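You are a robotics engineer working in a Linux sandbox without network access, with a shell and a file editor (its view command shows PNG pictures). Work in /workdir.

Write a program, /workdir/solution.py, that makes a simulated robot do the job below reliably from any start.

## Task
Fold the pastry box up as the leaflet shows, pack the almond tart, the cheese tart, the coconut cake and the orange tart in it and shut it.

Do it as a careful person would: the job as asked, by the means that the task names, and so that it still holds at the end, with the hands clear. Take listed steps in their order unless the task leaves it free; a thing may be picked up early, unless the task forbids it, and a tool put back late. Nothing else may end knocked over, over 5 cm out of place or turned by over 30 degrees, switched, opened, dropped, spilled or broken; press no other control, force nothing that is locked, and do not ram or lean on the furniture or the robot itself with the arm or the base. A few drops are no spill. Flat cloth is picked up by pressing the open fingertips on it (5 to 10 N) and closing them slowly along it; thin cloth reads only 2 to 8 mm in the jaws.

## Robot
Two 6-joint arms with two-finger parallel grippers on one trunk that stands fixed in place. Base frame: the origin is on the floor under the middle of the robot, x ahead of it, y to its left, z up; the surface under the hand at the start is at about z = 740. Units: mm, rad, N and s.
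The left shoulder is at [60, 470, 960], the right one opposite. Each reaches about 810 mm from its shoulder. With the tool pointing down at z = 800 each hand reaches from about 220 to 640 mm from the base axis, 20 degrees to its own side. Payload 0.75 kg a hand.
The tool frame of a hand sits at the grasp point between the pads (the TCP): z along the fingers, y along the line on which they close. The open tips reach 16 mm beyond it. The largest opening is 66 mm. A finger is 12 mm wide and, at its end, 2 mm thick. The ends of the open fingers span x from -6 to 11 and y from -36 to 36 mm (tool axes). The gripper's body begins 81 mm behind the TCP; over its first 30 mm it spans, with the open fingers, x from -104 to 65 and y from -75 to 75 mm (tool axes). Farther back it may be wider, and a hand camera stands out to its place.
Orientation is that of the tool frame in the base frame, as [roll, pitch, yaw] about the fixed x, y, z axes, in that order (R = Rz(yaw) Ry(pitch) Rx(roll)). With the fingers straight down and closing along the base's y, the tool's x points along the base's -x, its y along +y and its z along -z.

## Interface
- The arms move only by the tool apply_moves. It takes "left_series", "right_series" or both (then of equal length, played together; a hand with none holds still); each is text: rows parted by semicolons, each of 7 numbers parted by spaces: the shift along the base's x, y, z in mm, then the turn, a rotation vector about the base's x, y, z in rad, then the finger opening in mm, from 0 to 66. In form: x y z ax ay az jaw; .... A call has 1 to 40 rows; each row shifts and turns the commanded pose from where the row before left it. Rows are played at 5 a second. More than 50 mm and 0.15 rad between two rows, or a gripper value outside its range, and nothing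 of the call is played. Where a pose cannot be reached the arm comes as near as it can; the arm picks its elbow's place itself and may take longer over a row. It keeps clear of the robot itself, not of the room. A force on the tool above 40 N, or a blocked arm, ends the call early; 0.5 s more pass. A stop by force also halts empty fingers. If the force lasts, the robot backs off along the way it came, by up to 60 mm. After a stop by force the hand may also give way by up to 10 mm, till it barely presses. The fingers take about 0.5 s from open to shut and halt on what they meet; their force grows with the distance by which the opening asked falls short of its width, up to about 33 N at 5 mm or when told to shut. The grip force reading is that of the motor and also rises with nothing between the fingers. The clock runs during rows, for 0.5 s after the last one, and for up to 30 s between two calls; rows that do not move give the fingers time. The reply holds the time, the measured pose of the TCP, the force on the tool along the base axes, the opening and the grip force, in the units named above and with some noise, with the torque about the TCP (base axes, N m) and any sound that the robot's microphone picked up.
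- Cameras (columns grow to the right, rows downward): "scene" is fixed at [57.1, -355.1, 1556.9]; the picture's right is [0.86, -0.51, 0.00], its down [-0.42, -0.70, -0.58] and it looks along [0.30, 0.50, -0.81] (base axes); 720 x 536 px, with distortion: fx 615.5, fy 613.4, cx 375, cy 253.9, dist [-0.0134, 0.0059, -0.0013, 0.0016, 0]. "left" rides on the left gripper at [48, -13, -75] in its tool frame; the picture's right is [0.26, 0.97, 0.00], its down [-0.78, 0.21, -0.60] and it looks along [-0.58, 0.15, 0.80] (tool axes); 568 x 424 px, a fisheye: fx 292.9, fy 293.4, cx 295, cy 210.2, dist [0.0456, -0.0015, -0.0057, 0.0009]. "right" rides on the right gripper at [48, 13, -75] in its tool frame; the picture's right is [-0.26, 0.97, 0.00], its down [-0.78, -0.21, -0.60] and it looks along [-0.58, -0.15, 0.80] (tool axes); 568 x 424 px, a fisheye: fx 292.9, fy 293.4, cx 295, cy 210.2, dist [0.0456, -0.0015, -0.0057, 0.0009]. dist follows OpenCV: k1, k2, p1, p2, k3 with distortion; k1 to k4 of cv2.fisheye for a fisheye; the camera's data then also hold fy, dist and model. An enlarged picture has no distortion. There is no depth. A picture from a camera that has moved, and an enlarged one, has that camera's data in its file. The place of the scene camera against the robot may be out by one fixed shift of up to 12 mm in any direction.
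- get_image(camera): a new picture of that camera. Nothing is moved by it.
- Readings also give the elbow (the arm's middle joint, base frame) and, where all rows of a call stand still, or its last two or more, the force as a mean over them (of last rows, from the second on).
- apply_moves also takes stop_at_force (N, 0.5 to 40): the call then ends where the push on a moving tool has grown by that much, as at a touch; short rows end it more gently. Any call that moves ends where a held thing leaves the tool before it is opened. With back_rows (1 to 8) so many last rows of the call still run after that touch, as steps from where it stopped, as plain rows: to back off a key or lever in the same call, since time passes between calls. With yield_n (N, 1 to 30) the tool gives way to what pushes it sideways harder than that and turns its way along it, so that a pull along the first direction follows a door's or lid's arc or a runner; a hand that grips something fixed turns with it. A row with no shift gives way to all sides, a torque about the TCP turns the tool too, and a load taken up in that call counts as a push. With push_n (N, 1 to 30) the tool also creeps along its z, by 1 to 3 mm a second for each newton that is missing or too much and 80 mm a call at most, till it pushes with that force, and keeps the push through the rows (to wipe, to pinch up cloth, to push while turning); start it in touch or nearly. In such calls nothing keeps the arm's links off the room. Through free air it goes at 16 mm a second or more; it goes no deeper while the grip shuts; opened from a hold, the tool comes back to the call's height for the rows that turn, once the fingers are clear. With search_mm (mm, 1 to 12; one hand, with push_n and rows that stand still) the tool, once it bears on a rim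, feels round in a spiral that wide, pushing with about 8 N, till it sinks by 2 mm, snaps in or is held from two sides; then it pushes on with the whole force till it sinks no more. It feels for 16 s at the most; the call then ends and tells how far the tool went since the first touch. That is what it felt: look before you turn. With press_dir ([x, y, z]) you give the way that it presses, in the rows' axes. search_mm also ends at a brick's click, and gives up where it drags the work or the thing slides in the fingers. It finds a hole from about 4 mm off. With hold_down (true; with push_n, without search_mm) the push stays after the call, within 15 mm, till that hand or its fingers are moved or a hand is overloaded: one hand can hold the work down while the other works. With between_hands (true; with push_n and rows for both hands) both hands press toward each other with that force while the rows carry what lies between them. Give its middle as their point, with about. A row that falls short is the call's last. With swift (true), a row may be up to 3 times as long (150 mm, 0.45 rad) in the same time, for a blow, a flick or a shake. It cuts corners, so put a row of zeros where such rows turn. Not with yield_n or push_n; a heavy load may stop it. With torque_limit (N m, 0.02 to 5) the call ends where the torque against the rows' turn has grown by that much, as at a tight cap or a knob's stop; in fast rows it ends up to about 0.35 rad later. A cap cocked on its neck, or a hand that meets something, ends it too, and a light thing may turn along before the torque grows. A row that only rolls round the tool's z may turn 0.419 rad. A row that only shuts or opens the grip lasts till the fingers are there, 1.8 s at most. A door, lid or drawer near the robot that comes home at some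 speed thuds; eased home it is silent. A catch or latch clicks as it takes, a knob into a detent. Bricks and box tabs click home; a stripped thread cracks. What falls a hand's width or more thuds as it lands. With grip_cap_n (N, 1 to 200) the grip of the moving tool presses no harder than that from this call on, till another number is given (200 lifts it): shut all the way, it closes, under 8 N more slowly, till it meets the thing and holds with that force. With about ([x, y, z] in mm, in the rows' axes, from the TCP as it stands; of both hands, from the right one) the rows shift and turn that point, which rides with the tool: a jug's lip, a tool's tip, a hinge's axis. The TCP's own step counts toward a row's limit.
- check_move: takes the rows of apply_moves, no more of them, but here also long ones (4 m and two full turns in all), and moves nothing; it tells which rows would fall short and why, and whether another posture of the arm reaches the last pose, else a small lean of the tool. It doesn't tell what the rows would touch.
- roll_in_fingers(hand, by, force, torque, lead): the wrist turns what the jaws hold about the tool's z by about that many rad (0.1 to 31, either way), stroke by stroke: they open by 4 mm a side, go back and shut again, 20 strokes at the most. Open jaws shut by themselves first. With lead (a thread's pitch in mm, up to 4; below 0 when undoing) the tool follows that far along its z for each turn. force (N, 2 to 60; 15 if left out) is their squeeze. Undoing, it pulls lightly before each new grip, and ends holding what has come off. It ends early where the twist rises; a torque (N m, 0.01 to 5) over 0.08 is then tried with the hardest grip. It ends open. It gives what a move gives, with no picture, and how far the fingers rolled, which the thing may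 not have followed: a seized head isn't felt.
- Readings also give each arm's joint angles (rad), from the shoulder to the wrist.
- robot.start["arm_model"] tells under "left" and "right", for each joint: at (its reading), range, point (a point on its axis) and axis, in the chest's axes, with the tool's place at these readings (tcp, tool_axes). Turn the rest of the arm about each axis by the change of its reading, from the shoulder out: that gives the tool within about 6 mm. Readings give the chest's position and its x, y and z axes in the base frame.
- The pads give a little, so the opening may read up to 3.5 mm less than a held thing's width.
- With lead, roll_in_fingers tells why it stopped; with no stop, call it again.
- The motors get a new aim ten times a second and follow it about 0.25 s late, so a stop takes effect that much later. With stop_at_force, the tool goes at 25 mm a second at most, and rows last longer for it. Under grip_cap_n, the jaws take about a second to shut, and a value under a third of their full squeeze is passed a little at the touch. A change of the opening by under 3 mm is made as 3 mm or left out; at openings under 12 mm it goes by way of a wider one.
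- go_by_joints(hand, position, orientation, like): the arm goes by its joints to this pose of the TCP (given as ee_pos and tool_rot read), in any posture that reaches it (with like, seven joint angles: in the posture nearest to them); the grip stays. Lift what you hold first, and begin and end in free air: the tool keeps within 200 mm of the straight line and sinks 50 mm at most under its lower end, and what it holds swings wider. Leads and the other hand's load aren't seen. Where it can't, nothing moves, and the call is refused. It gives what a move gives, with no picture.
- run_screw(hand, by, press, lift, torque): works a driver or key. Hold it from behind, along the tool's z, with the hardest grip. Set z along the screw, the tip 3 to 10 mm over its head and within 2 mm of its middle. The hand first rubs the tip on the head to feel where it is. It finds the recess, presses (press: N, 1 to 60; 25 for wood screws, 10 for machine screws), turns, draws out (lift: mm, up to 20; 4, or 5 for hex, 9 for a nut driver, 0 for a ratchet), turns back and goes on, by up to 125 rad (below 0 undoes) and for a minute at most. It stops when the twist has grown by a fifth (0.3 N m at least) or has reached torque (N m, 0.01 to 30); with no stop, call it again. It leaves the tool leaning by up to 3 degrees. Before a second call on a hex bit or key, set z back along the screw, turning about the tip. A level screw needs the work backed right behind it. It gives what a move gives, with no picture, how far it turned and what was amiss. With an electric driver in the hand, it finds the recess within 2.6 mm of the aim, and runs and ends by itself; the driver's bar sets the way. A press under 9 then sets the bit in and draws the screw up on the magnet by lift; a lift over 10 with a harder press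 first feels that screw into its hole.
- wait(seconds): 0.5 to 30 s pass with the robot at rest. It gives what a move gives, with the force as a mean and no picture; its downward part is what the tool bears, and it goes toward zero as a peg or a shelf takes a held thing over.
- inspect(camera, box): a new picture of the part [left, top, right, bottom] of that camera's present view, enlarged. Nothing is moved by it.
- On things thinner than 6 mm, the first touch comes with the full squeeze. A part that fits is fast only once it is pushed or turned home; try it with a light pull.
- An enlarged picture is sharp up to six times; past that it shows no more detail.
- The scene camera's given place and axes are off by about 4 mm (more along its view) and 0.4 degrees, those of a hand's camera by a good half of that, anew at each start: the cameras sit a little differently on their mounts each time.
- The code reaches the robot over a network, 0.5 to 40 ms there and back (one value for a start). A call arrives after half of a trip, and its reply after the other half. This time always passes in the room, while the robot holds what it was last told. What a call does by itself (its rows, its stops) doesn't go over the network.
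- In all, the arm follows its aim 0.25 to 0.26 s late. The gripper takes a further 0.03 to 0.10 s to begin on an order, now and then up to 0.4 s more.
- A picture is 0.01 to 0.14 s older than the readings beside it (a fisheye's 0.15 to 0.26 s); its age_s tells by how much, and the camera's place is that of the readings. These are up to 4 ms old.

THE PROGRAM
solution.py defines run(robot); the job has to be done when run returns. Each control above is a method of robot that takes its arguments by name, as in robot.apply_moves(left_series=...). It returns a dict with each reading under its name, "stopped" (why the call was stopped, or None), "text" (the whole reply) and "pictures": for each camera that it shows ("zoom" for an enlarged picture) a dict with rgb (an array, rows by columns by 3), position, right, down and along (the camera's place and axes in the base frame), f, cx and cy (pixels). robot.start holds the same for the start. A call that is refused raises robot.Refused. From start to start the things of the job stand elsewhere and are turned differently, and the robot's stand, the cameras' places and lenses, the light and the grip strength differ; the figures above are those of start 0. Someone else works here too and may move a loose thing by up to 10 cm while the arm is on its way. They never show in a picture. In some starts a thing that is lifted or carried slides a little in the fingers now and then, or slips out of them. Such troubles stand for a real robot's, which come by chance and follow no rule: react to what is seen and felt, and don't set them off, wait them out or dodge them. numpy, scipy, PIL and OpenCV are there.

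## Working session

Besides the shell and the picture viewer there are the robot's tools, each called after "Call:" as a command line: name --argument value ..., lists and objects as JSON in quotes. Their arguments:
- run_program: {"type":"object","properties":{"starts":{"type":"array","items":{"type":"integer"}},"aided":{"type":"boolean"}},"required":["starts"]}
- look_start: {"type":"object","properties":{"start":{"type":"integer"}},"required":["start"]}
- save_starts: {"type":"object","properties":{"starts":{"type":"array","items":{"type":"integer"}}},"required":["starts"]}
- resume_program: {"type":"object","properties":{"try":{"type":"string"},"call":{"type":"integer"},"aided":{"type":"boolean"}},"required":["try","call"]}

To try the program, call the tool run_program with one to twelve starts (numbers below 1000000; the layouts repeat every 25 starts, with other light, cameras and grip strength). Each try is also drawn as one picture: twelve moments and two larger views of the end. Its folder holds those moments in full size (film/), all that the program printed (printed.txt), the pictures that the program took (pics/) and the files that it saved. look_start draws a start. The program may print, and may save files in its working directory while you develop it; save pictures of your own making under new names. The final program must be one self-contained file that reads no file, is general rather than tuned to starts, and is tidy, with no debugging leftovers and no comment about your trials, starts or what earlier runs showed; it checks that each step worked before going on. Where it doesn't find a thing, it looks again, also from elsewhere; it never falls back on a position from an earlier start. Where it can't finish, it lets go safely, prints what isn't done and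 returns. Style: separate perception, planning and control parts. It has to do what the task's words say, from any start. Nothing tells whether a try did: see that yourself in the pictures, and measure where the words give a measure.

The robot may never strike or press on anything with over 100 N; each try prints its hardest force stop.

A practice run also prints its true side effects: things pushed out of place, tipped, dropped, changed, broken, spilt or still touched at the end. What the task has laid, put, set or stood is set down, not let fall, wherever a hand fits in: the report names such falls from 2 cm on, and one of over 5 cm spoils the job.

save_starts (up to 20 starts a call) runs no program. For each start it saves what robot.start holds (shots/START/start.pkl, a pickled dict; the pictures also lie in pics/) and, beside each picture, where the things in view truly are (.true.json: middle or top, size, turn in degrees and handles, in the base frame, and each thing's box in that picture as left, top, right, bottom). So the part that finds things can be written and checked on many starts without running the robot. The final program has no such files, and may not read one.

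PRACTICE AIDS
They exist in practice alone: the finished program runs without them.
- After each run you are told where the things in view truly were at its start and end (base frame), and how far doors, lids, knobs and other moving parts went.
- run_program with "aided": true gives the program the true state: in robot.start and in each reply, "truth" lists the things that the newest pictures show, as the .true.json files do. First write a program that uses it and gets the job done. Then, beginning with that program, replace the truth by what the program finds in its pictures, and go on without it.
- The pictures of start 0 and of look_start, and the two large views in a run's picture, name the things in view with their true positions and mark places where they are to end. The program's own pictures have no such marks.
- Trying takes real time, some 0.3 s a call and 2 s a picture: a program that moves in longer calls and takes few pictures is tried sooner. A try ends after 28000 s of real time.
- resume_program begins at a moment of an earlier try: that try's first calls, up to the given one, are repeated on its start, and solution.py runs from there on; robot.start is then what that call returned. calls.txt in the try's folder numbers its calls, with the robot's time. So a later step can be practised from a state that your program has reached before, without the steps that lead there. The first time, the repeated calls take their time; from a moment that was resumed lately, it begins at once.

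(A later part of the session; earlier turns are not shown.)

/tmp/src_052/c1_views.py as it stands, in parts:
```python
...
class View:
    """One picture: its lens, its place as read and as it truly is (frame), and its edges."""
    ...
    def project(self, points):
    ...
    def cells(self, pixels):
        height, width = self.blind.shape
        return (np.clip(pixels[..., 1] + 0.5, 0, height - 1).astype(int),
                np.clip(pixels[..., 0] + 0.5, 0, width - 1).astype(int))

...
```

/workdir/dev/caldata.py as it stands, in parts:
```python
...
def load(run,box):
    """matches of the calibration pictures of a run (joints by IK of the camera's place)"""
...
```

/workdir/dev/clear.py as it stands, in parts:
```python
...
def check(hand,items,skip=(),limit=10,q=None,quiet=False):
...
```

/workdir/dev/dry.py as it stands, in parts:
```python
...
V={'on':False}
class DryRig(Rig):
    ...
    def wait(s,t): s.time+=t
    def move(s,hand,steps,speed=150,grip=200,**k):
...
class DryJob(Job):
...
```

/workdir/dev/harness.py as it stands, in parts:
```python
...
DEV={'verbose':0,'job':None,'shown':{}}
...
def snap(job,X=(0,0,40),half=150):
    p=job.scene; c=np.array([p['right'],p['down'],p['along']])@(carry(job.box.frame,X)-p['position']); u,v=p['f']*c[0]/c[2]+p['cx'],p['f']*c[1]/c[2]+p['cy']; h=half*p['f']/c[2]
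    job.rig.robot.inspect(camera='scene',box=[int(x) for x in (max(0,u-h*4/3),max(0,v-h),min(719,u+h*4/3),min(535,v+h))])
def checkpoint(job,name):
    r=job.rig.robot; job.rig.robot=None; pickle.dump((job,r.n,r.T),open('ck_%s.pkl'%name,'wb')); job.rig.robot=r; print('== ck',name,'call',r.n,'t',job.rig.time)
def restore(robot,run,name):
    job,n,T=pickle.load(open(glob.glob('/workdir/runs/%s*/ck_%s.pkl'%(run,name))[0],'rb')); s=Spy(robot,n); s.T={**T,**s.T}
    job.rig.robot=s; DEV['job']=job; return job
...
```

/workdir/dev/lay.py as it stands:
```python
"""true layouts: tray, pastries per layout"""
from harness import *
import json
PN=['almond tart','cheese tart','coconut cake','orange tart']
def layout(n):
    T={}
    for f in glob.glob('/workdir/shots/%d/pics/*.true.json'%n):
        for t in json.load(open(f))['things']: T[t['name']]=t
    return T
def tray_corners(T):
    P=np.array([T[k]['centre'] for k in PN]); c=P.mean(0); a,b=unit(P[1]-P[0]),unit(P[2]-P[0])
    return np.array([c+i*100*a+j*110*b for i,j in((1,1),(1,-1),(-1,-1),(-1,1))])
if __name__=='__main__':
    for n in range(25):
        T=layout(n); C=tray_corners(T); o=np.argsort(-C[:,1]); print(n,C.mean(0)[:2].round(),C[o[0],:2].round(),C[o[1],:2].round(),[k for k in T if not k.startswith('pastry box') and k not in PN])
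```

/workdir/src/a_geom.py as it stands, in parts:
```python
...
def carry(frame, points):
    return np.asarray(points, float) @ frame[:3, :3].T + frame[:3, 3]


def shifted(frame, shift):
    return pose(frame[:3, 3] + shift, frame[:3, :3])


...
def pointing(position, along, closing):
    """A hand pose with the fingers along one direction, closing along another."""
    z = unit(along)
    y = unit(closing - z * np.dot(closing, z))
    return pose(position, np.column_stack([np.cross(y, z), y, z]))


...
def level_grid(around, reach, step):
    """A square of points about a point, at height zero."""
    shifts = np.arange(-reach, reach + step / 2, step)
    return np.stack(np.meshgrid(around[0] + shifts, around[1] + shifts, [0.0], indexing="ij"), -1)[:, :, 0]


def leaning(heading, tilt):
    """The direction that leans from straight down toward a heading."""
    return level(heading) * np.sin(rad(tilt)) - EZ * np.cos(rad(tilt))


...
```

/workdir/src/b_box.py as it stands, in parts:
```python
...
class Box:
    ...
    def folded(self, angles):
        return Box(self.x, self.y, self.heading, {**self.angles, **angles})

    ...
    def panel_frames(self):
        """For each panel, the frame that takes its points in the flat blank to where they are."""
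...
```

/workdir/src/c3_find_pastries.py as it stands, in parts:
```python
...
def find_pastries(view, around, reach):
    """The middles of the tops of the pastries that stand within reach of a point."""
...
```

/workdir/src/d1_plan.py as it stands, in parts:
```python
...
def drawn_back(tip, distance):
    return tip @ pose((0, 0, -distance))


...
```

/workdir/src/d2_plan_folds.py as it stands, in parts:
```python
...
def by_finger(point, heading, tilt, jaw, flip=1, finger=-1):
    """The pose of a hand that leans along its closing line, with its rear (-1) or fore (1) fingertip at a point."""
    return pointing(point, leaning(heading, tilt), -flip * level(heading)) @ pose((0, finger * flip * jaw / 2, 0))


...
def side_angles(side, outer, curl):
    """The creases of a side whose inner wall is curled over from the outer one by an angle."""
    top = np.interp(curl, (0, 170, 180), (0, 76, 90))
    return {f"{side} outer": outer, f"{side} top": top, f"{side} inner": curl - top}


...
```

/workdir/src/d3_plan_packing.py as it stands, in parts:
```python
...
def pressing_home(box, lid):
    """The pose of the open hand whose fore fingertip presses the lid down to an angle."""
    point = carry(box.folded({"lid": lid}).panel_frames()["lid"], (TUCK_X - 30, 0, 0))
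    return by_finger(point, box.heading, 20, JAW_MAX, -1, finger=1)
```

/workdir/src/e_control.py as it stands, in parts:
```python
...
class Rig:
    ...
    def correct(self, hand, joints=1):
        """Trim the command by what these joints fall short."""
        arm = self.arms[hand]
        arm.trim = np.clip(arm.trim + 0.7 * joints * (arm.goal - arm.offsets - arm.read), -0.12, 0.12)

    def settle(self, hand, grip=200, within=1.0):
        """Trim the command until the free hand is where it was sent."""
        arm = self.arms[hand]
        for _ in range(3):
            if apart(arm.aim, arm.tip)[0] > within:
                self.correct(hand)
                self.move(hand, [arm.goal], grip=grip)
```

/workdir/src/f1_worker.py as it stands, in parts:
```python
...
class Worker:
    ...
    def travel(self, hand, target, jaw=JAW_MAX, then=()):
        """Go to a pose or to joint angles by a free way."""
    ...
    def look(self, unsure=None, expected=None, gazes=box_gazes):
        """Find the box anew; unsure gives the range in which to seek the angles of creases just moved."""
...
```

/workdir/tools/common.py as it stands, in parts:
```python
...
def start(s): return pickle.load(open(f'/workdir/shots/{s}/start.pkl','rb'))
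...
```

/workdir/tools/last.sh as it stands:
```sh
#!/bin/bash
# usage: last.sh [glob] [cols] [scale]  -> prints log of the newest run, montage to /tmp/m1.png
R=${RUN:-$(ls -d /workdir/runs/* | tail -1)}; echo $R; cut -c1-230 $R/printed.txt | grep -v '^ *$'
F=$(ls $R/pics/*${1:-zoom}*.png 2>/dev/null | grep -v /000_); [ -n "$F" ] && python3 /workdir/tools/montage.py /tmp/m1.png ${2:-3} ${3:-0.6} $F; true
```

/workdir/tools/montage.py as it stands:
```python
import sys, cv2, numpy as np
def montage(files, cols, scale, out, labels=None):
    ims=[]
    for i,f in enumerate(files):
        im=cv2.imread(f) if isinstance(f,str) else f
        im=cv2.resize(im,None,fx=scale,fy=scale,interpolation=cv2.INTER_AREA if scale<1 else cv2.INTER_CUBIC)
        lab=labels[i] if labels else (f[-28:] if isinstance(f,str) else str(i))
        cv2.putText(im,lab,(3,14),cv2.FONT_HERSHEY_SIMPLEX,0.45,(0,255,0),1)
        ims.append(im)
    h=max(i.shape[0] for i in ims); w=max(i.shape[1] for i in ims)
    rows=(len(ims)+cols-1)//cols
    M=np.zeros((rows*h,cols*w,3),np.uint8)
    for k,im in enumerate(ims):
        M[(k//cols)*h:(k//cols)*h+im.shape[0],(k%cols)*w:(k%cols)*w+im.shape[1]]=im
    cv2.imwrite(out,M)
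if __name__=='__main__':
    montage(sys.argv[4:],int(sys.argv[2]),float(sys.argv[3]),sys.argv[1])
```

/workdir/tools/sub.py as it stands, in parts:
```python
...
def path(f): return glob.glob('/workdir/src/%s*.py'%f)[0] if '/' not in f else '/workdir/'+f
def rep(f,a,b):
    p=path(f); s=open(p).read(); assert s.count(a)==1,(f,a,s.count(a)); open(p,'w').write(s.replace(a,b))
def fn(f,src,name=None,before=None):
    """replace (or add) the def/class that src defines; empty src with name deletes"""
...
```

```bash
cd /workdir; cut -c1-200 runs/064_start3/printed.txt | grep -v '^ *$'; cut -c1-200 runs/063_start3/printed.txt | grep -v '^ *$'; cut -c1-200 runs/061_start3/printed.txt | grep -v '^ *$' | tail -22
```

```text
  506 r [-84 -2 37] e[1 -2 1] F10 j65.8 box=(327,74,741,88,0) F=90.4 B=89.4 lid=-14.3 tuck=54.0 LF=89.6 RF=89.6 LB=89.6 RB=89.6 Lo=89.6 Lt=93.5 Li=85.8 Ro=89.6 Rt=80.3 Ri=98.9 Lw=87.6 Rw=92.5
  507 r [-84 -3 35] e[1 -3 -0] F9 j65.8 
  508 r [-83 1 35] e[2 1 -0] F4 j65.8 
  509 r [-73 1 25] e[-0 1 -2] F10 j65.8 
  511 l [6 -18 121] e[15 -18 9] F24 j0.0 box=(346,61,768,86,23) B=91.3 lid=33.0
  512 wait l [5 -19 121] e[14 -19 9] F19 j0.0 lid=34.7
  514 l [69 3 152] e[2 3 -1] F13 j0.0 box=(328,75,741,88,0) lid=18.5 tuck=25.8
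  515 r [-131 -2 64] e[-1 -2 -3] F14 j65.8 
== ck a call 515 t 983.3
  517 l [85 1 36] e[1 1 -0] F10 j65.7 
  518 l [72 -1 26] e[-0 -1 -1] F9 j65.7 box=(328,73,741,88,0)
  520 r [-12 -2 187] e[0 -2 -1] F20 j65.8 
  521 r [-11 1 189] e[1 1 1] F29 j65.8 
  522 r [-11 1 180] e[1 1 8] F15 j65.8 
  523 r [-31 -2 141] e[0 -2 23] F11 j41.9 box=(331,73,762,89,18) B=88.8 lid=66.6 tuck=18.5
  524 r [-33 -4 129] e[-1 -4 11] F14 j41.9 box=(333,72,773,89,28) lid=81.6 tuck=13.8
  525 r [-36 -6 120] e[-4 -6 2] F19 j41.7 box=(335,74,774,89,30) lid=86.8 tuck=9.0 Lw=88.8
  526 r [-37 -6 119] e[-5 -6 1] F22 j41.5 lid=88.6 tuck=7.6
  528 r [-41 -10 99] e[-7 -10 -5] F12 j33.3 box=(338,78,766,90,22) lid=91.5 tuck=-0.8
  529 r [-39 -9 100] e[-5 -9 -4] F11 j33.3 tuck=0.6
  530 r [-40 -10 100] e[-6 -10 -5] F9 j33.4 
  531 r [-27 16 103] e[7 16 -2] F9 j35.5 box=(320,73,768,88,23) lid=85.6 tuck=-1.3
  533 r [-39 17 77] e[2 17 -10] F9 j36.1 box=(319,77,752,89,10) B=91.1 tuck=-14.3
  534 r [-39 15 78] e[2 15 -9] F5 j36.0 
  535 r [-39 7 83] e[1 7 -4] F6 j35.5 box=(328,74,755,89,12) lid=84.2 tuck=-9.0
  536 r [-40 2 85] e[1 2 -1] F6 j35.5 box=(333,73,757,89,14) tuck=-5.2
  538 r [-55 1 55] e[9 1 6] F7 j65.7 box=(335,74,741,89,0) lid=86.7 tuck=-27.5
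  539 r [-57 3 52] e[7 3 3] F9 j66.0 box=(334,72,741,89,0) lid=88.1 tuck=-30.0
  540 r [-58 2 52] e[7 2 3] F13 j66.0 
  541 r [-59 2 52] e[5 2 3] F16 j66.0 box=(334,70,741,89,0)
  542 wait l [71 -1 22] e[-1 -1 -5] F1 j65.7 
  543 r [-71 -1 112] e[-7 -1 -6] F9 j65.7 box=(335,62,741,89,0) lid=57.1 tuck=-5.2
  544 l [125 0 70] e[-1 0 -2] F12 j65.7 
  545 wait l [125 2 72] e[-1 2 0] F6 j65.7 
  552 LOOK 0.76 [331.6  60.2  89.6] [335.  62.  89.] F=90 B=92 lid=55 tuck=90(-5) LF=90 RF=90 LB=90 RB=90 Lo=90 Lt=90(94) Li=90(86) Ro=90 Rt=90(80) Ri=90(99) Lw=86(88) Rw=94 0.7s
  553 wait l [464 -3 350] e[5 1 5] F2 j65.7 
== ck 16 call 554 t 1091.3
  506 l [5 23 104] e[3 1 0] F11 j0.0 box=(322,1,741,95,0) F=90.4 B=91.3 lid=-9.7 tuck=54.0 LF=89.6 RF=89.6 LB=89.6 RB=89.6 Lo=89.6 Lt=93.5 Li=85.8 Ro=89.6 Rt=80.3 Ri=98.9 Lw=87.2 Rw=92.1
  507 l [2 21 104] e[0 -1 -0] F11 j0.0 box=(323,-2,741,95,0)
  510 r [-80 -21 138] e[3 -3 3] F5 j0.0 
  511 r [-79 -20 137] e[3 -2 2] F3 j0.0 
  512 r [-82 -18 133] e[1 -0 -2] F5 j0.0 
  513 r [-59 -16 89] e[-6 2 -2] F12 j0.0 
  514 r [-55 -18 90] e[-2 -0 -1] F11 j0.0 
  515 l [-3 22 90] e[2 0 -0] F10 j0.0 box=(323,-6,741,95,0)
  516 l [-5 20 90] e[-0 -2 -0] F11 j0.0 
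  517 l [-5 22 89] e[-0 0 -1] F9 j0.0 box=(323,-8,741,95,0)
  519 r [-106 -16 149] e[1 2 -2] F15 j0.0 
  520 l [-10 23 63] e[-0 1 0] F9 j0.0 lid=-11.2
  522 wait l [-11 22 63] e[-1 -0 -0] F5 j0.0 
  523 l [-9 24 123] e[1 2 -0] F9 j0.0 box=(324,-18,741,96,0)
  524 wait l [-12 23 128] e[-2 1 5] F5 j0.0 box=(324,-20,741,97,0)
  531 LOOK 0.60 [321.3 -22.3  96.8] [324. -21.  97.] F=89(90) B=91 lid=91(-11) tuck=90(54) LF=90 RF=90 LB=90 RB=90 Lo=90 Lt=90(94) Li=90(86) Ro=90 Rt=90(80) Ri=90(99) Lw=86 Rw=93 3.0s
  532 wait l [540 -82 349] e[5 -1 3] F1 j65.7 
== ck 16 call 533 t 1056.1
  355 l [58 -55 220] e[2 -1 -1] F4 j1.9 
  357 r [58 111 144] e[-5 1 1] F13 j49.9 
  358 r [64 109 144] e[1 -1 1] F11 j49.9 
  359 r [64 109 144] e[1 -1 1] F11 j1.9 
  360 r [52 107 143] e[-0 -0 1] F19 j1.9 Lw=20.5
  361 r [30 152 193] e[-1 1 1] F17 j30.0 
  362 r [105 114 152] e[3 -1 -0] F13 j52.4 
  363 r [50 76 145] e[-1 5 -2] F20 j46.2 box=(369,215,742,169,0) tuck=-1.5 Lw=91.1
  364 r [50 71 148] e[-1 -0 0] F20 j46.2 Lw=100.6
  365 r [50 53 147] e[-4 1 -1] F21 j21.8 box=(366,212,742,166,0) Lw=143.6
  366 r [53 51 148] e[0 -1 -0] F14 j21.4 box=(364,210,742,165,0) Lw=148.3
  367 wait l [57 -58 219] e[0 -4 -2] F4 j1.9 
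  368 r [64 96 151] e[6 -5 2] F19 j50.4 box=(361,207,742,165,0) Lw=88.3
  369 r [56 143 203] e[2 -5 2] F16 j50.4 
  372 r [-64 40 45] e[3 2 -1] F4 j2.5 box=(365,205,742,165,0) lid=4.0 tuck=0.3
  373 r [-63 42 45] e[0 -25 55] F23 j2.5 
  374 l [120 -52 183] e[-0 2 3] F12 j1.9 B=86.2 lid=-29.9 tuck=95.8
  375 wait l [119 -52 183] e[-2 2 4] F11 j1.9 
  376 l [98 -53 207] e[1 1 0] F12 j1.9 B=88.0 lid=-18.0 tuck=55.8
  377 l [75 -109 240] e[4 0 -2] F10 j30.0 
  386 LOOK 0.78 [366.8 204.6 165.4] [369. 207. 165.] F=91 B=90 lid=-15 tuck=54(56) LF=90 RF=90 LB=90 RB=90 Lo=90 Lt=90(94) Li=90(86) Ro=90 Rt=90(80) Ri=90(99) Lw=87 Rw=92 0.6s
== ck 13 call 386 t 793.8
```

View /workdir/runs/064_start3/film/00_955s.png

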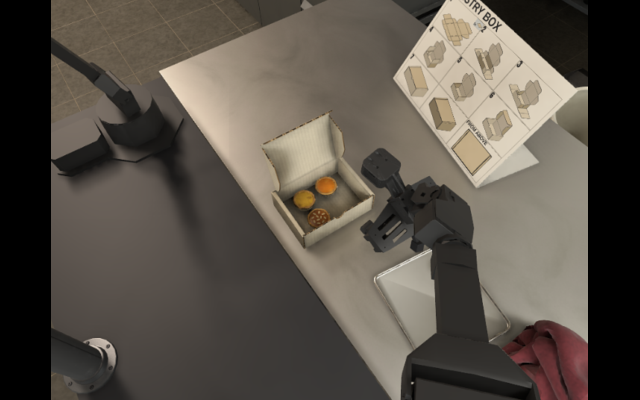

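```bash
cd /workdir; cat > /tmp/e.py <<'EOF'
import sys; sys.path.insert(0,'/workdir/tools')
from sub import *
fn('d3','',name='lid_press'); fn('d3','',name='tucking')
fn('d3','''
def backstop(box):
    """The pose of the open left hand whose fingertips keep the box from sliding back."""
    return box.frame @ pointing((WALL_X + 6, 0, 42), leaning(180, 58), -EY)
''')
fn('d3','''
def tuck_push(box, lid, tuck):
    """The pose of the open hand whose fore fingertip, on the outside of the tuck, has the lid and the tuck at these angles."""
    point = carry(box.folded({"lid": lid, "tuck": tuck}).panel_frames()["tuck"], (TUCK_X + 32, 0, 0))
    return by_finger(point, box.heading, 38, JAW_MAX, -1, finger=1)
''',before='pressing_home')
fn('f2','',name='stop_box'); fn('f2','',name='bring_lid_over')
fn('f2','''
    def tuck_in(self):
        """Bring the lid over by its tuck and steer that inside the front wall.

        With the tuck bent square the push runs along the lid, so that it doesn't tip the light box.
        """
        stop = backstop(self.box)
        self.travel("left", drawn_back(stop, 70), then=[drawn_back(stop, 15)])
        self.rig.settle("left", within=2)
        self.rig.move("left", [stop], 40)
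        lid, tuck = self.box.angles["lid"], self.box.angles["tuck"]
        first = tuck_push(self.box, lid, tuck)
        clear = shifted(first, -18 * self.box.panel_frames()["tuck"][:3, 2])
        self.travel("right", drawn_back(clear, 50), then=[clear])
        self.rig.settle("right", within=2)
        way = [(lid, tuck), (lid + 3, 75), (lid + 8, 95)], [(angle, 100) for angle in range(int(lid) + 20, 48, 12)] + [(54, 108)], [(60, 115)], [(68, 114), (78, 106)]
        for part in way:
            self.rig.move("right", [tuck_push(self.box, *angles) for angles in part], 70)
            self.rig.correct("right")
            snap(self, (0, 0, 80), 150)
        self.rig.move("right", [drawn_back(self.right.aim, 60)], 60)
''',before='shut')
EOF
tools/py /tmp/e.py; cat > /tmp/t5.py <<'EOF'
from dry import *
A={"front":90,"back":90,"lid":-14,"tuck":56,"left wing":90,"right wing":90,**{f"{s} {w} ear":90 for s in SIGN for w in END},**side_angles("left",90,180),**side_angles("right",90,180)}
H.snap=lambda *a:None
j=DryJob((326,74,89)); j.box=j.box.folded(A); V['on']=True; j.tuck_in()
EOF
tools/py /tmp/t5.py
```

```text
   travel l 29 [  26   30  131  102   52 -158]  
   tuck_in l 2 [  28   32  129  104   51 -159] d405/lid -0 d405/tuck 2 f/back 3 
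   travel r 15 [61 43 52 22 52 53]   ARMS 38
   tuck_in r 6 [58 35 72 28 42 44] f/tuck -0  ARMS 35
   tuck_in r 10 [ 52  29 101  53  28  10]  
   tuck_in r 1 [ 52  31 101  56  27   6]  
   tuck_in r 4 [ 51  35 103  67  24  -7] f/front 2 
   tuck_in r 5 [ 48  25 110  61  28  -2] f/front 3 
```

```bash
cd /workdir; cat > /tmp/t6.py <<'EOF'
from dry import *
A={"front":90,"back":90,"lid":-16,"tuck":56,"left wing":90,"right wing":90,**{f"{s} {w} ear":90 for s in SIGN for w in END},**side_angles("left",90,180),**side_angles("right",90,180)}
for pl in ((326,74,89),(300,130,80),(310,170,70)):
  b=Box(*pl).folded(A); print(pl)
  for s in (-1,1):
    for t in (45,52,62,70):
        check('left',[((s,t),b.frame@pointing((WALL_X+6,0,38),leaning(180,t),s*EY),66,b)],limit=25)
EOF
tools/py /tmp/t6.py
```

```text
(326, 74, 89)
(-1, 45) [  33   27  127   92   37 -141]  d405/lid -0 f/back 2 d405/tuck 3 f/lid 14
(-1, 52) [  30   30  129  100   45 -152]  d405/lid -1 f/back 3 d405/tuck 4 f/lid 16
(-1, 62) [  26   35  129  107   56 -163]  f/back 3 d405/lid 7 d405/tuck 9 f/lid 18 cube/table 24
(-1, 70) [  24   41  129  109   66 -169]  f/back 4 cube/table 10 f/lid 20
(1, 45) [ 32  27 127  93  37  37]  cube/lid -1 f/back 0 f/lid 10
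(1, 52) [ 29  30 129 101  45  27]  f/back 1 cube/lid 10 f/lid 13 d405/table 13
(1, 62) [ 26  36 129 107  57  16]  d405/table -11 f/back 2 f/lid 15
(1, 70) [ 24  42 128 109  66  10]  d405/table -29 f/back 2 f/lid 16
(300, 130, 80)
(-1, 45) [  23   25  131   79   45 -146]  d405/lid -0 f/back 2 d405/tuck 3 f/lid 14
(-1, 52) [  20   29  131   84   51 -154]  d405/lid -1 f/back 3 d405/tuck 4 f/lid 16
(-1, 62) [  16   35  130   88   61 -163]  f/back 3 d405/lid 7 d405/tuck 9 f/lid 18 cube/table 24
(-1, 70) [  14   41  129   90   70 -169]  f/back 4 cube/table 10 f/lid 20
(1, 45) [ 23  26 131  79  45  33]  cube/lid -1 f/back 0 f/lid 10
(1, 52) [ 19  30 131  84  51  25]  f/back 1 cube/lid 10 f/lid 13 d405/table 13
(1, 62) [ 16  36 130  88  62  16]  d405/table -11 f/back 2 f/lid 15
(1, 70) [ 13  42 128  90  70  11]  d405/table -29 f/back 2 f/lid 16
(310, 170, 70)
(-1, 45) [  15   28  123   61   54 -144]  d405/lid -0 f/back 2 d405/tuck 3 f/lid 14
(-1, 52) [  13   32  122   65   59 -150]  d405/lid -1 f/back 3 d405/tuck 4 f/lid 16
(-1, 62) [   9   38  120   69   68 -157]  f/back 3 d405/lid 7 d405/tuck 9 f/lid 18 cube/table 24
(-1, 70) [   7   43  118   71   75 -161]  f/back 4 cube/table 10 f/lid 20
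(1, 45) [ 15  29 123  61  54  36]  cube/lid -1 f/back 0 f/lid 10
(1, 52) [ 12  33 122  65  59  29]  f/back 1 cube/lid 10 f/lid 13 d405/table 13
(1, 62) [  9  39 120  69  68  23]  d405/table -11 f/back 2 f/lid 15
(1, 70) [  7  44 117  71  75  19]  d405/table -29 f/back 2 f/lid 16
```

```bash
cd /workdir; cat > /tmp/e.py <<'EOF'
import sys; sys.path.insert(0,'/workdir/tools')
from sub import *
rep('d3','(WALL_X + 6, 0, 42), leaning(180, 58), -EY','(WALL_X + 6, 0, 44), leaning(180, 55), EY')
EOF
tools/py /tmp/e.py; cat > solution.py <<'EOF'
import sys; sys.path.insert(0,'/workdir/dev')
from harness import *
@guarded
def run(robot):
    job=restore(robot,'062',15); DEV['verbose']=1
    job.tuck_in(); job.rig.wait(3); checkpoint(job,"a"); snap(job)
    self=job
    self.rig.move("right", [pressing_home(self.box, angle) for angle in (55, 72, 82, 92)], 60)
    self.rig.settle("right", within=2)
    self.rig.wait(CREASE_TIME)
    self.rig.move("right", [shifted(self.right.aim, 70 * EZ)], 60)
    self.rig.move("left", [drawn_back(self.left.aim, 70)])
    job.travel('left',PARKED['left'])
    job.look({'lid':(-30,96),'tuck':(-30,120)},{'lid':90,'tuck':90},gazes=packing_gazes); job.rig.wait(30); snap(job); checkpoint(job,16)
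EOF
```

```text
(no output)
```

Call:
resume_program --try "062_start3" --call 504 --aided true

```text
start 3: the program ran to its end; ended at 1041 s after 32 calls; force stops 0; side effects: none; picture: runs/065_start3/film.png
truly, at the start (base frame, mm): pastry box middle [356.0, 138.0, 741.0], turned -75.0 degrees; almond tart middle [341.0, -297.0, 755.0], turned 82.0 degrees; pastry box inside top [360.0, 139.0, 743.0], turned -75.0 degrees; cheese tart middle [430.0, -310.0, 755.0], turned 122.0 degrees; coconut cake middle [355.0, -198.0, 755.0], turned 162.0 degrees; orange tart middle [444.0, -211.0, 755.0], turned -158.0 degrees; small baking tray middle [392.0, -254.0, 745.0], turned -8.0 degrees; red staff t-shirt middle [438.0, -487.0, 784.0], its own corners (two of the hem, then the upper outer ends) [[429.0, -393.0, 744.0], [457.0, -497.0, 742.0], [308.0, -406.0, 752.0], [497.0, -417.0, 741.0]], the middle of its top edge [405.0, -598.0, 745.0], 12% lying open; pastry box right front ear middle [293.0, -3.0, 741.0], turned to -0.0 degrees (shut 90.0, open 0.0); pastry box front wall middle [262.0, 113.0, 741.0], turned to 0.0 degrees (shut 90.0, open 0.0); pastry box right outer wall middle [387.0, 18.0, 741.0], turned to 0.0 degrees (shut 90.0, open 0.0); pastry box right wall top middle [396.0, -15.0, 741.0], turned to 0.0 degrees (shut 90.0, open 0.0); pastry box right inner wall middle [404.0, -47.0, 741.0], turned to 0.0 degrees (shut 90.0, open 0.0); pastry box right back ear middle [479.0, 46.0, 741.0], turned to 0.0 degrees (shut 90.0, open 0.0); pastry box left front ear middle [233.0, 229.0, 741.0], turned to -0.0 degrees (shut 90.0, open 0.0); pastry box back wall middle [450.0, 162.0, 741.0], turned to -0.0 degrees (shut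 90.0, open 0.0)
truly, at the end (base frame, mm): pastry box middle [329.0, 72.0, 741.0], turned 0.0 degrees; almond tart middle [298.0, 44.0, 754.0], turned 101.0 degrees; pastry box inside top [329.0, 76.0, 743.0], turned 0.0 degrees; cheese tart middle [297.0, 106.0, 754.0], turned 147.0 degrees; coconut cake middle [453.0, -208.0, 755.0], turned 160.0 degrees; orange tart middle [362.0, 109.0, 754.0], turned -143.0 degrees; pastry box tuck flap middle [329.0, 71.0, 934.0], turned to 52.8 degrees (shut 90.0, open 0.0); pastry box front wall middle [329.0, 6.0, 772.0], turned to 90.3 degrees (shut 90.0, open 0.0); pastry box right lid wing middle [410.0, 95.0, 858.0], turned to 92.4 degrees (shut 90.0, open 0.0); pastry box left lid wing middle [246.0, 96.0, 858.0], turned to 87.7 degrees (shut 90.0, open 0.0); pastry box lid middle [329.0, 118.0, 864.0], turned to 18.6 degrees (shut 90.0, open 0.0); pastry box left front ear middle [239.0, 36.0, 771.0], turned to 89.6 degrees (shut 90.0, open 0.0); pastry box right wall top middle [419.0, 72.0, 803.0], turned to 80.3 degrees (shut 90.0, open 0.0); pastry box left wall top middle [239.0, 73.0, 802.0], turned to 93.5 degrees (shut 90.0, open 0.0); small baking tray middle [392.0, -254.0, 745.0], turned -8.0 degrees; pastry box right inner wall middle [416.0, 72.0, 774.0], turned to 98.9 degrees (shut 90.0, open 0.0)
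truly, parts that move: pastry box right front ear turns from 90 (shut) to 0 (open) degrees: -0 at the start, -0 to -0 on the way, -0 at the end; pastry box front wall turns from 90 (shut) to 0 (open) degrees: 0 at the start, 0 to 90.4 on the way, 90.3 at the end; pastry box right outer wall turns from 90 (shut) to 0 (open) degrees: 0 at the start, 0 to 89.6 on the way, 89.6 at the end; pastry box right wall top turns from 90 (shut) to 0 (open) degrees: 0 at the start, 0 to 80.3 on the way, 80.3 at the end; pastry box right inner wall turns from 90 (shut) to 0 (open) degrees: 0 at the start, 0 to 98.9 on the way, 98.9 at the end; pastry box right back ear turns from 90 (shut) to 0 (open) degrees: 0 at the start, 0 to 0 on the way, 0 at the end; pastry box left front ear turns from 90 (shut) to 0 (open) degrees: -0 at the start, -0 to 89.6 on the way, 89.6 at the end; pastry box back wall turns from 90 (shut) to 0 (open) degrees: -0 at the start, -0 to 91.3 on the way, 90.3 at the end
```

```bash
cd /workdir; tools/last.sh zoom 3 0.6
```

```text
/workdir/runs/065_start3
  506 l [85 1 51] e[1 1 -1] F9 j65.5 box=(327,74,741,88,0) F=90.4 B=89.4 lid=-14.3 tuck=54.0 LF=89.6 RF=89.6 LB=89.6 RB=89.6 Lo=89.6 Lt=93.5 Li=85.8 Ro=89.6 Rt=80.3 Ri=98.9 Lw=87.6 Rw=92.5
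  507 l [73 -1 45] e[1 -1 1] F9 j65.5 
  509 r [74 -2 206] e[2 -2 2] F2 j65.8 box=(327,72,741,89,0)
  510 r [73 -0 201] e[1 -0 -3] F12 j65.8 
  511 r [72 2 201] e[1 2 -3] F9 j65.8 
  512 r [24 -0 181] e[-1 -0 8] F19 j66.0 lid=-6.7 tuck=78.8
  514 r [-82 -2 87] e[-6 -2 -0] F7 j65.7 box=(328,74,741,89,0) B=91.3 lid=53.8 tuck=100.0
  516 r [-80 3 68] e[-4 3 -6] F7 j65.8 lid=23.7 tuck=59.6
  518 r [-85 0 36] e[-0 0 -0] F3 j65.8 
  520 r [-121 1 82] e[1 1 -1] F13 j65.8 
  521 wait l [72 -3 45] e[-1 -3 1] F3 j65.5 
== ck a call 521 t 979.3
  523 r [-61 2 51] e[3 2 3] F5 j65.8 tuck=96.1
  524 r [-63 0 49] e[1 0 0] F6 j65.8 tuck=98.1
  525 wait l [72 -3 44] e[-0 -3 -0] F2 j65.5 lid=25.2 tuck=99.4
  526 r [-63 -3 118] e[1 -3 -1] F8 j65.8 box=(329,72,741,90,0) lid=18.7 tuck=53.1
  527 l [130 -2 83] e[-0 -2 -1] F12 j65.5 
  534 LOOK 0.73 [326.4  69.7  90.1] [329.  72.  90.] F=90 B=90 lid=19 tuck=52 LF=90 RF=90 LB=90 RB=90 Lo=90 Lt=90(94) Li=90(86) Ro=90 Rt=90(80) Ri=90(99) Lw=86 Rw=92 0.7s
  535 wait l [455 -12 350] e[5 1 5] F2 j65.5 
== ck 16 call 536 t 1041.0
```

View /tmp/m1.png

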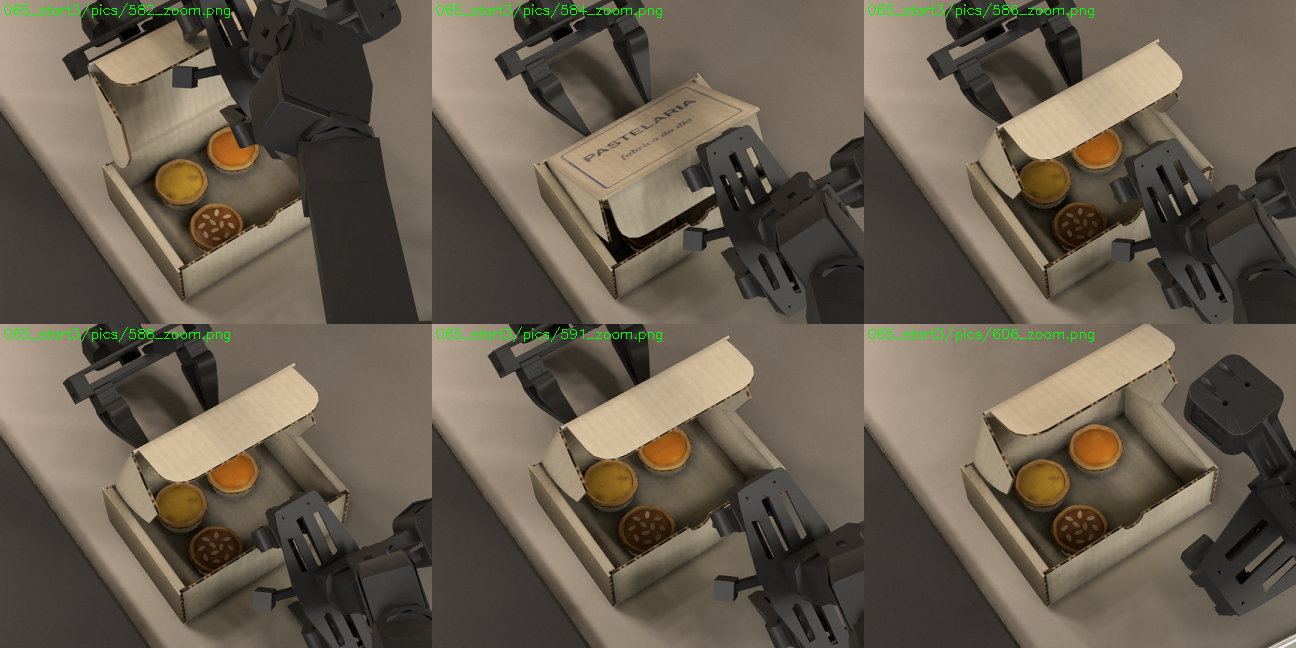

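```bash
cd /workdir; cat > /tmp/e.py <<'EOF'
import sys; sys.path.insert(0,'/workdir/tools')
from sub import *
fn('d3','''
def on_tuck(box, lid, tuck):
    return carry(box.folded({"lid": lid, "tuck": tuck}).panel_frames()["tuck"], (TUCK_X + 32, 0, 0))
''',before='tuck_push')
fn('d3','''
def tuck_push(box, lid, tuck):
    """The pose of the open hand whose fore fingertip, on the outside of the tuck, has the lid and the tuck at these angles."""
    return by_finger(on_tuck(box, lid, tuck), box.heading, 38, JAW_MAX, -1, finger=1), JAW_MAX
''')
fn('d3','''
def tuck_pinch(box, lid, tuck):
    """The pose and opening of the hand whose rear fingertip is on the tuck, while the fore one comes to hold the lid down."""
    tilt = 28
    jaw = min((32 * np.sin(rad(tuck)) + 2) / np.cos(rad(lid - tilt)) + 1.2 * max(52 - lid, 0) + 0.8 * max(95 - tuck, 0), JAW_MAX)
    return by_finger(on_tuck(box, lid, tuck), box.heading, tilt, jaw, -1), jaw
''',before='pressing_home')
fn('f2','',name='tuck_in')
fn('f2','''
    def reach_tuck(self, touch):
        """Bring a right fingertip down on the outside of the tuck."""
        first, jaw = touch(self.box, self.box.angles["lid"], self.box.angles["tuck"])
        clear = shifted(first, -15 * self.box.panel_frames()["tuck"][:3, 2])
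        self.travel("right", drawn_back(clear, 50), jaw, then=[clear])
        self.rig.settle("right", within=2)
        self.rig.move("right", [first], 60)
''',before='shut')
fn('f2','''
    def draw_lid_over(self):
        """Draw the lid forward by its tuck. With that bent square the push runs along the lid, and doesn't tip the light box."""
        lid = self.box.angles["lid"]
        self.reach_tuck(tuck_push)
        way = [(lid + 3, 78), *((angle, 98) for angle in np.linspace(lid + 8, 48, 6))]
        self.rig.move("right", [tuck_push(self.box, *angles) for angles in way], 70)
        self.rig.wait(4)
        self.rig.move("right", [tuck_push(self.box, *angles) for angles in ((36, 88), (26, 70), (14, 45))], 70)
        self.rig.move("right", [drawn_back(self.right.aim, 60)])
        self.box = self.box.folded({"lid": 23})
''',before='shut')
fn('f2','''
    def tuck_in(self):
        """Steer the tuck inside the front wall, and press the lid home."""
        lid = self.box.angles["lid"]
        self.reach_tuck(tuck_pinch)
        for part in (((lid + 3, 78), (0.7 * lid + 16, 95), (0.3 * lid + 37, 98), (53, 103)), ((60, 117),), ((72, 111),)):
            self.rig.move("right", [tuck_pinch(self.box, *angles) for angles in part], 50)
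            self.rig.settle("right", within=2)
            snap(self, (0, 0, 80), 150)
        self.rig.move("right", [(pressing_home(self.box, angle), JAW_MAX) for angle in (73, 83, 92)], 40)
        self.rig.settle("right", within=2)
        self.rig.wait(CREASE_TIME)
        self.rig.move("right", [shifted(self.right.aim, 70 * EZ)], 60)
        self.box = self.box.folded({"lid": 90, "tuck": 90})
''',before='shut')
fn('f2','''
    def shut(self):
        stop = backstop(self.box)
        self.travel("left", drawn_back(stop, 70), then=[drawn_back(stop, 15)])
        self.rig.settle("left", within=2)
        self.rig.move("left", [stop], 40)
        self.draw_lid_over()
        self.look({"lid": (-30, 96), "tuck": (0, 120)}, gazes=packing_gazes)
        checkpoint(self, "a")
        self.tuck_in()
        self.look({"lid": (-30, 96)}, gazes=packing_gazes)
        self.rig.move("left", [drawn_back(stop, 70)])
''')
EOF
tools/py /tmp/e.py; sed -i 's/j.tuck_in()/H.checkpoint=H.snap; j.shut()/' /tmp/t5.py; tools/py /tmp/t5.py; cat > solution.py <<'EOF'
import sys; sys.path.insert(0,'/workdir/dev')
from harness import *
@guarded
def run(robot):
    job=restore(robot,'062',15); DEV['verbose']=1
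    job.shut()
    job.travel('left',PARKED['left'])
    job.rig.wait(30); snap(job); job.rig.wait(30); job.rig.wait(30); snap(job); checkpoint(job,16)
EOF
```

```text
   travel l 20 [ 26  29 131 100  49  25]  
   shut l 2 [ 28  31 129 102  48  24] f/back 1 f/lid 9 
   travel r 15 [61 42 54 22 52 53]  
   reach_tuck r 2 [60 40 60 23 49 50] f/tuck 0 
   draw_lid_over r 14 [ 52  28 100  50  29  14] f/tuck 0 
   draw_lid_over r 10 [56 28 82 31 41 39]  
   draw_lid_over r 2 [53 19 86 30 46 39]  
   travel r 10 [ 81   8 111 -26  37  49]  
   travel r 11 [ 43  13 104  33  50 -75]  
   travel r 17 [60 38 54 15 64 57]  
   reach_tuck r 2 [60 38 58 15 61 56] f/tuck -1 
   tuck_in r 12 [57 33 82 22 43 45] f/tuck -1 
   tuck_in r 2 [57 35 82 22 41 44] f/tuck -1 rail/tuck 8 
   tuck_in r 3 [57 37 84 24 38 41] f/tuck -1 rail/tuck 4 
   tuck_in r 8 [57 39 84 16 41 47] rail/tuck -1 
   tuck_in r 6 [57 32 81 14 50 50] f/tuck -1 
   travel r 9 [ 81   8 111 -26  37  49]  
   travel r 11 [ 43  13 104  33  50 -75]  
   shut l 3 [ 18  21 135  89  52  30]  
```

Call:
resume_program --try "062_start3" --call 504 --aided true

```text
start 3: the program ran to its end; ended at 1130 s after 55 calls; force stops 0; side effects: none; picture: runs/066_start3/film.png
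truly, at the start (base frame, mm): pastry box middle [356.0, 138.0, 741.0], turned -75.0 degrees; almond tart middle [341.0, -297.0, 755.0], turned 82.0 degrees; pastry box inside top [360.0, 139.0, 743.0], turned -75.0 degrees; cheese tart middle [430.0, -310.0, 755.0], turned 122.0 degrees; coconut cake middle [355.0, -198.0, 755.0], turned 162.0 degrees; orange tart middle [444.0, -211.0, 755.0], turned -158.0 degrees; small baking tray middle [392.0, -254.0, 745.0], turned -8.0 degrees; red staff t-shirt middle [438.0, -487.0, 784.0], its own corners (two of the hem, then the upper outer ends) [[429.0, -393.0, 744.0], [457.0, -497.0, 742.0], [308.0, -406.0, 752.0], [497.0, -417.0, 741.0]], the middle of its top edge [405.0, -598.0, 745.0], 12% lying open; pastry box right front ear middle [293.0, -3.0, 741.0], turned to -0.0 degrees (shut 90.0, open 0.0); pastry box front wall middle [262.0, 113.0, 741.0], turned to 0.0 degrees (shut 90.0, open 0.0); pastry box right outer wall middle [387.0, 18.0, 741.0], turned to 0.0 degrees (shut 90.0, open 0.0); pastry box right wall top middle [396.0, -15.0, 741.0], turned to 0.0 degrees (shut 90.0, open 0.0); pastry box right inner wall middle [404.0, -47.0, 741.0], turned to 0.0 degrees (shut 90.0, open 0.0); pastry box right back ear middle [479.0, 46.0, 741.0], turned to 0.0 degrees (shut 90.0, open 0.0); pastry box left front ear middle [233.0, 229.0, 741.0], turned to -0.0 degrees (shut 90.0, open 0.0); pastry box back wall middle [450.0, 162.0, 741.0], turned to -0.0 degrees (shut 90.0, open 0.0)
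truly, at the end (base frame, mm): pastry box middle [329.0, 72.0, 741.0], turned -1.0 degrees; pastry box inside top [329.0, 76.0, 743.0], turned -1.0 degrees; coconut cake middle [453.0, -208.0, 755.0], turned 160.0 degrees; pastry box front wall middle [328.0, 5.0, 772.0], turned to 89.2 degrees (shut 90.0, open 0.0); pastry box tuck flap middle [328.0, 8.0, 771.0], turned to 88.8 degrees (shut 90.0, open 0.0); pastry box lid middle [329.0, 72.0, 800.0], turned to 90.8 degrees (shut 90.0, open 0.0); pastry box right front ear middle [419.0, 33.0, 771.0], turned to 89.6 degrees (shut 90.0, open 0.0); pastry box right wall top middle [419.0, 70.0, 803.0], turned to 80.3 degrees (shut 90.0, open 0.0); pastry box left front ear middle [238.0, 37.0, 771.0], turned to 89.6 degrees (shut 90.0, open 0.0); pastry box left wall top middle [239.0, 74.0, 802.0], turned to 93.5 degrees (shut 90.0, open 0.0); pastry box right lid wing middle [410.0, 70.0, 777.0], turned to 92.4 degrees (shut 90.0, open 0.0); small baking tray middle [392.0, -254.0, 745.0], turned -8.0 degrees; pastry box right inner wall middle [416.0, 70.0, 774.0], turned to 98.9 degrees (shut 90.0, open 0.0); pastry box left lid wing middle [247.0, 73.0, 777.0], turned to 89.0 degrees (shut 90.0, open 0.0); pastry box right outer wall middle [423.0, 70.0, 772.0], turned to 89.6 degrees (shut 90.0, open 0.0); pastry box left inner wall middle [243.0, 74.0, 772.0], turned to 85.8 degrees (shut 90.0, open 0.0)
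truly, parts that move: pastry box right front ear turns from 90 (shut) to 0 (open) degrees: -0 at the start, -0 to 89.6 on the way, 89.6 at the end; pastry box front wall turns from 90 (shut) to 0 (open) degrees: 0 at the start, 0 to 90.4 on the way, 89.2 at the end; pastry box right outer wall turns from 90 (shut) to 0 (open) degrees: 0 at the start, 0 to 89.6 on the way, 89.6 at the end; pastry box right wall top turns from 90 (shut) to 0 (open) degrees: 0 at the start, 0 to 80.3 on the way, 80.3 at the end; pastry box right inner wall turns from 90 (shut) to 0 (open) degrees: 0 at the start, 0 to 98.9 on the way, 98.9 at the end; pastry box right back ear turns from 90 (shut) to 0 (open) degrees: 0 at the start, 0 to 0 on the way, 0 at the end; pastry box left front ear turns from 90 (shut) to 0 (open) degrees: -0 at the start, -0 to 89.6 on the way, 89.6 at the end; pastry box back wall turns from 90 (shut) to 0 (open) degrees: -0 at the start, -0 to 91.3 on the way, 91.2 at the end
```

```bash
cd /workdir; tools/last.sh zoom 3 0.6
```

```text
/workdir/runs/066_start3
  506 l [85 -2 53] e[-0 -2 1] F9 j65.5 box=(327,74,741,88,0) F=90.4 B=89.4 lid=-14.3 tuck=54.0 LF=89.6 RF=89.6 LB=89.6 RB=89.6 Lo=89.6 Lt=93.5 Li=85.8 Ro=89.6 Rt=80.3 Ri=98.9 Lw=87.6 Rw=92.5
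  507 l [73 -0 45] e[0 -0 1] F9 j65.5 
  509 r [70 -2 203] e[0 -2 1] F13 j65.8 box=(327,72,741,89,0)
  510 r [71 -1 202] e[1 -1 -0] F10 j65.8 
  511 r [55 -0 195] e[-2 -0 1] F24 j65.8 
  512 r [-78 0 104] e[-2 0 2] F7 j66.0 B=91.3 lid=47.2 tuck=93.3
  513 wait l [72 -3 45] e[-0 -3 1] F5 j65.5 
  514 r [-21 -1 185] e[-2 -1 1] F13 j65.8 box=(329,74,741,89,0) lid=26.3 tuck=56.2
  515 r [-58 -2 232] e[-2 -2 -0] F16 j65.8 
  521 LOOK 0.73 [326.5  71.   89.1] [329.  73.  89.] F=90 B=90 lid=27 tuck=55 LF=90 RF=90 LB=90 RB=90 Lo=90 Lt=90(94) Li=90(86) Ro=90 Rt=90(80) Ri=90(99) Lw=87 Rw=92 0.8s
== ck a call 521 t 986.6
  523 r [8 -1 213] e[3 -1 0] F7 j65.8 
  524 r [8 -1 211] e[3 -1 -2] F9 j65.8 
  525 r [5 0 205] e[0 0 -7] F17 j65.8 
  526 r [0 2 186] e[-3 2 -12] F16 j65.8 lid=28.0 tuck=70.9
  527 r [-42 1 123] e[-6 1 4] F8 j37.0 lid=52.0 tuck=88.8
  528 r [-42 -0 116] e[-6 -0 -3] F17 j37.4 lid=55.7 tuck=90.9
  529 r [-38 -1 117] e[-2 -1 -3] F19 j37.0 box=(331,75,741,89,0) lid=54.4 tuck=96.9
  530 r [-38 -1 116] e[-2 -1 -3] F11 j37.0 
  532 r [-33 -1 105] e[-0 -1 2] F13 j37.0 lid=58.8 tuck=111.2
  533 r [-33 -2 105] e[0 -2 2] F8 j37.0 tuck=113.4
  534 r [-33 -0 103] e[1 -0 1] F9 j36.9 
  536 r [-34 2 80] e[3 2 -0] F6 j44.5 lid=70.8
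  537 r [-36 1 78] e[1 1 -2] F4 j44.4 
  538 r [-37 2 77] e[-0 2 -3] F5 j44.7 box=(329,74,741,89,0) lid=72.7 tuck=110.2
  539 r [-37 2 77] e[-0 2 -3] F7 j44.9 
  541 r [-59 2 54] e[5 2 6] F7 j65.8 lid=86.5 tuck=92.9 Lw=88.9
  542 r [-60 2 51] e[4 2 3] F6 j66.0 F=89.2 lid=88.9 tuck=90.7
  543 r [-62 1 50] e[2 1 2] F8 j66.0 
  544 r [-64 2 47] e[0 2 -1] F8 j66.0 box=(329,72,741,89,0) lid=90.8 tuck=88.8
  545 wait l [72 -2 44] e[-0 -3 -0] F1 j65.5 
  546 r [-68 -5 114] e[-4 -5 -4] F7 j66.0 
  552 LOOK 0.81 [327.   70.   88.9] [329.  72.  89.] F=91(89) B=92 lid=90 tuck=90 LF=90 RF=90 LB=90 RB=90 Lo=90 Lt=90(94) Li=90(86) Ro=90 Rt=90(80) Ri=90(99) Lw=87(89) Rw=92 0.7s
  553 l [131 3 85] e[0 1 1] F12 j65.5 
  555 wait l [452 -2 351] e[3 2 5] F2 j65.5 
  557 wait l [452 -2 351] e[3 2 5] F2 j65.5 
  558 wait l [453 -1 351] e[3 2 6] F1 j65.5 
== ck 16 call 559 t 1130.3
```

View /tmp/m1.png

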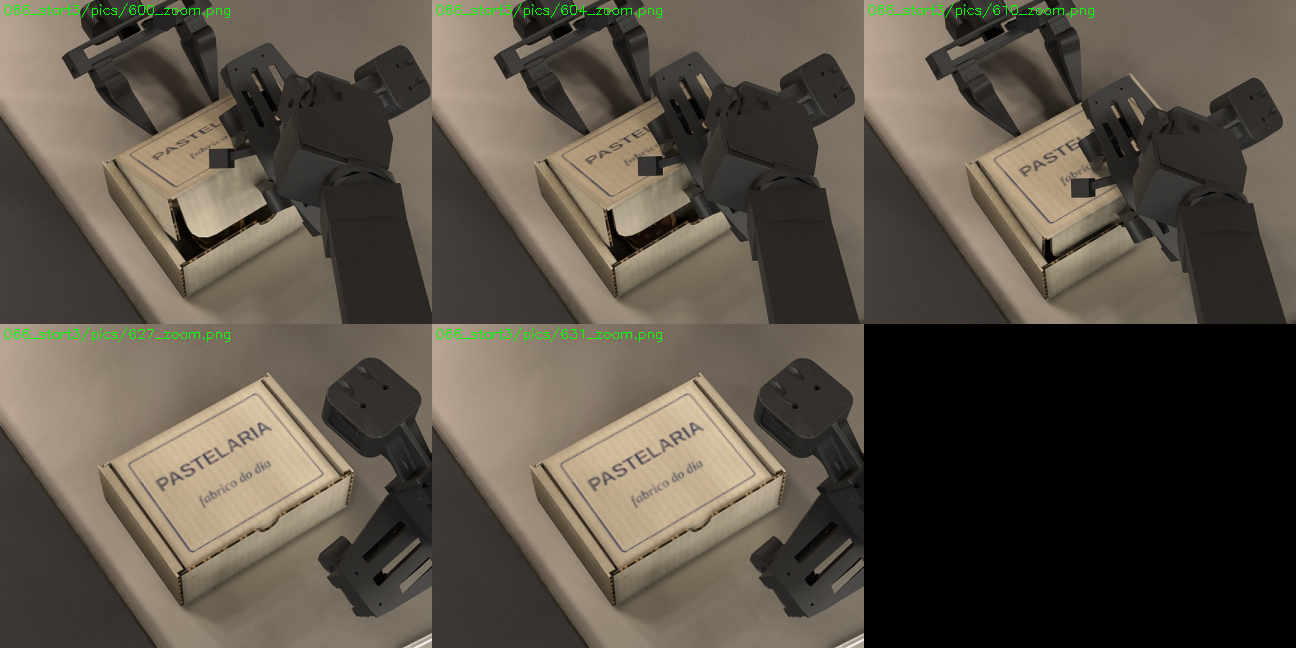

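```bash
cd /workdir; cat > /tmp/t7.py <<'EOF'
from lay import *
rows=[];crops=[]
for n in range(25):
    S=pickle.load(open('/workdir/shots/%d/start.pkl'%n,'rb')); T=layout(n)
    v=View(S['pictures']['right'],'right'); P=np.array([T[k]['centre'] for k in PN])
    F=find_pastries(v,P.mean(0),150)
    if len(F)!=4: print(n,len(F)); continue
    F=np.array(F); d=F.mean(0)-P.mean(0); F=F[[np.linalg.norm(F-d-p,axis=1).argmin() for p in P]]
    C=np.array([np.log(np.median(v.rgb[v.cells(v.project(f+SPOKES[:,None]*vec(5,10,15)[:,None]))].reshape(-1,3),0)+10) for f in F]); rows.append(C-C.mean(0))
    crops.append(np.vstack([v.rgb[v.cells(v.project(level_grid(f,32,1.0)+EZ*PASTRY_TOP))] for f in F]))
R=np.array(rows); np.set_printoptions(precision=2); print(len(R)); print(R.mean(0)); print(R.std(0))
cv2.imwrite('/tmp/m1.png',np.hstack(crops)[:,:,::-1])
EOF
tools/py /tmp/t7.py
```

```text
0 3
1 1
3 3
8 3
10 1
13 2
16 3
22 3
23 2
16
[[-0.17 -0.23  0.  ]
 [ 0.06  0.11 -0.15]
 [ 0.07  0.26  0.6 ]
 [ 0.05 -0.14 -0.44]]
[[0.06 0.06 0.1 ]
 [0.03 0.03 0.07]
 [0.03 0.03 0.07]
 [0.02 0.03 0.1 ]][ WARN:0@1.710] global loadsave.cpp:1063 imwrite_ Unsupported depth image for selected encoder is fallbacked to CV_8U.
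```

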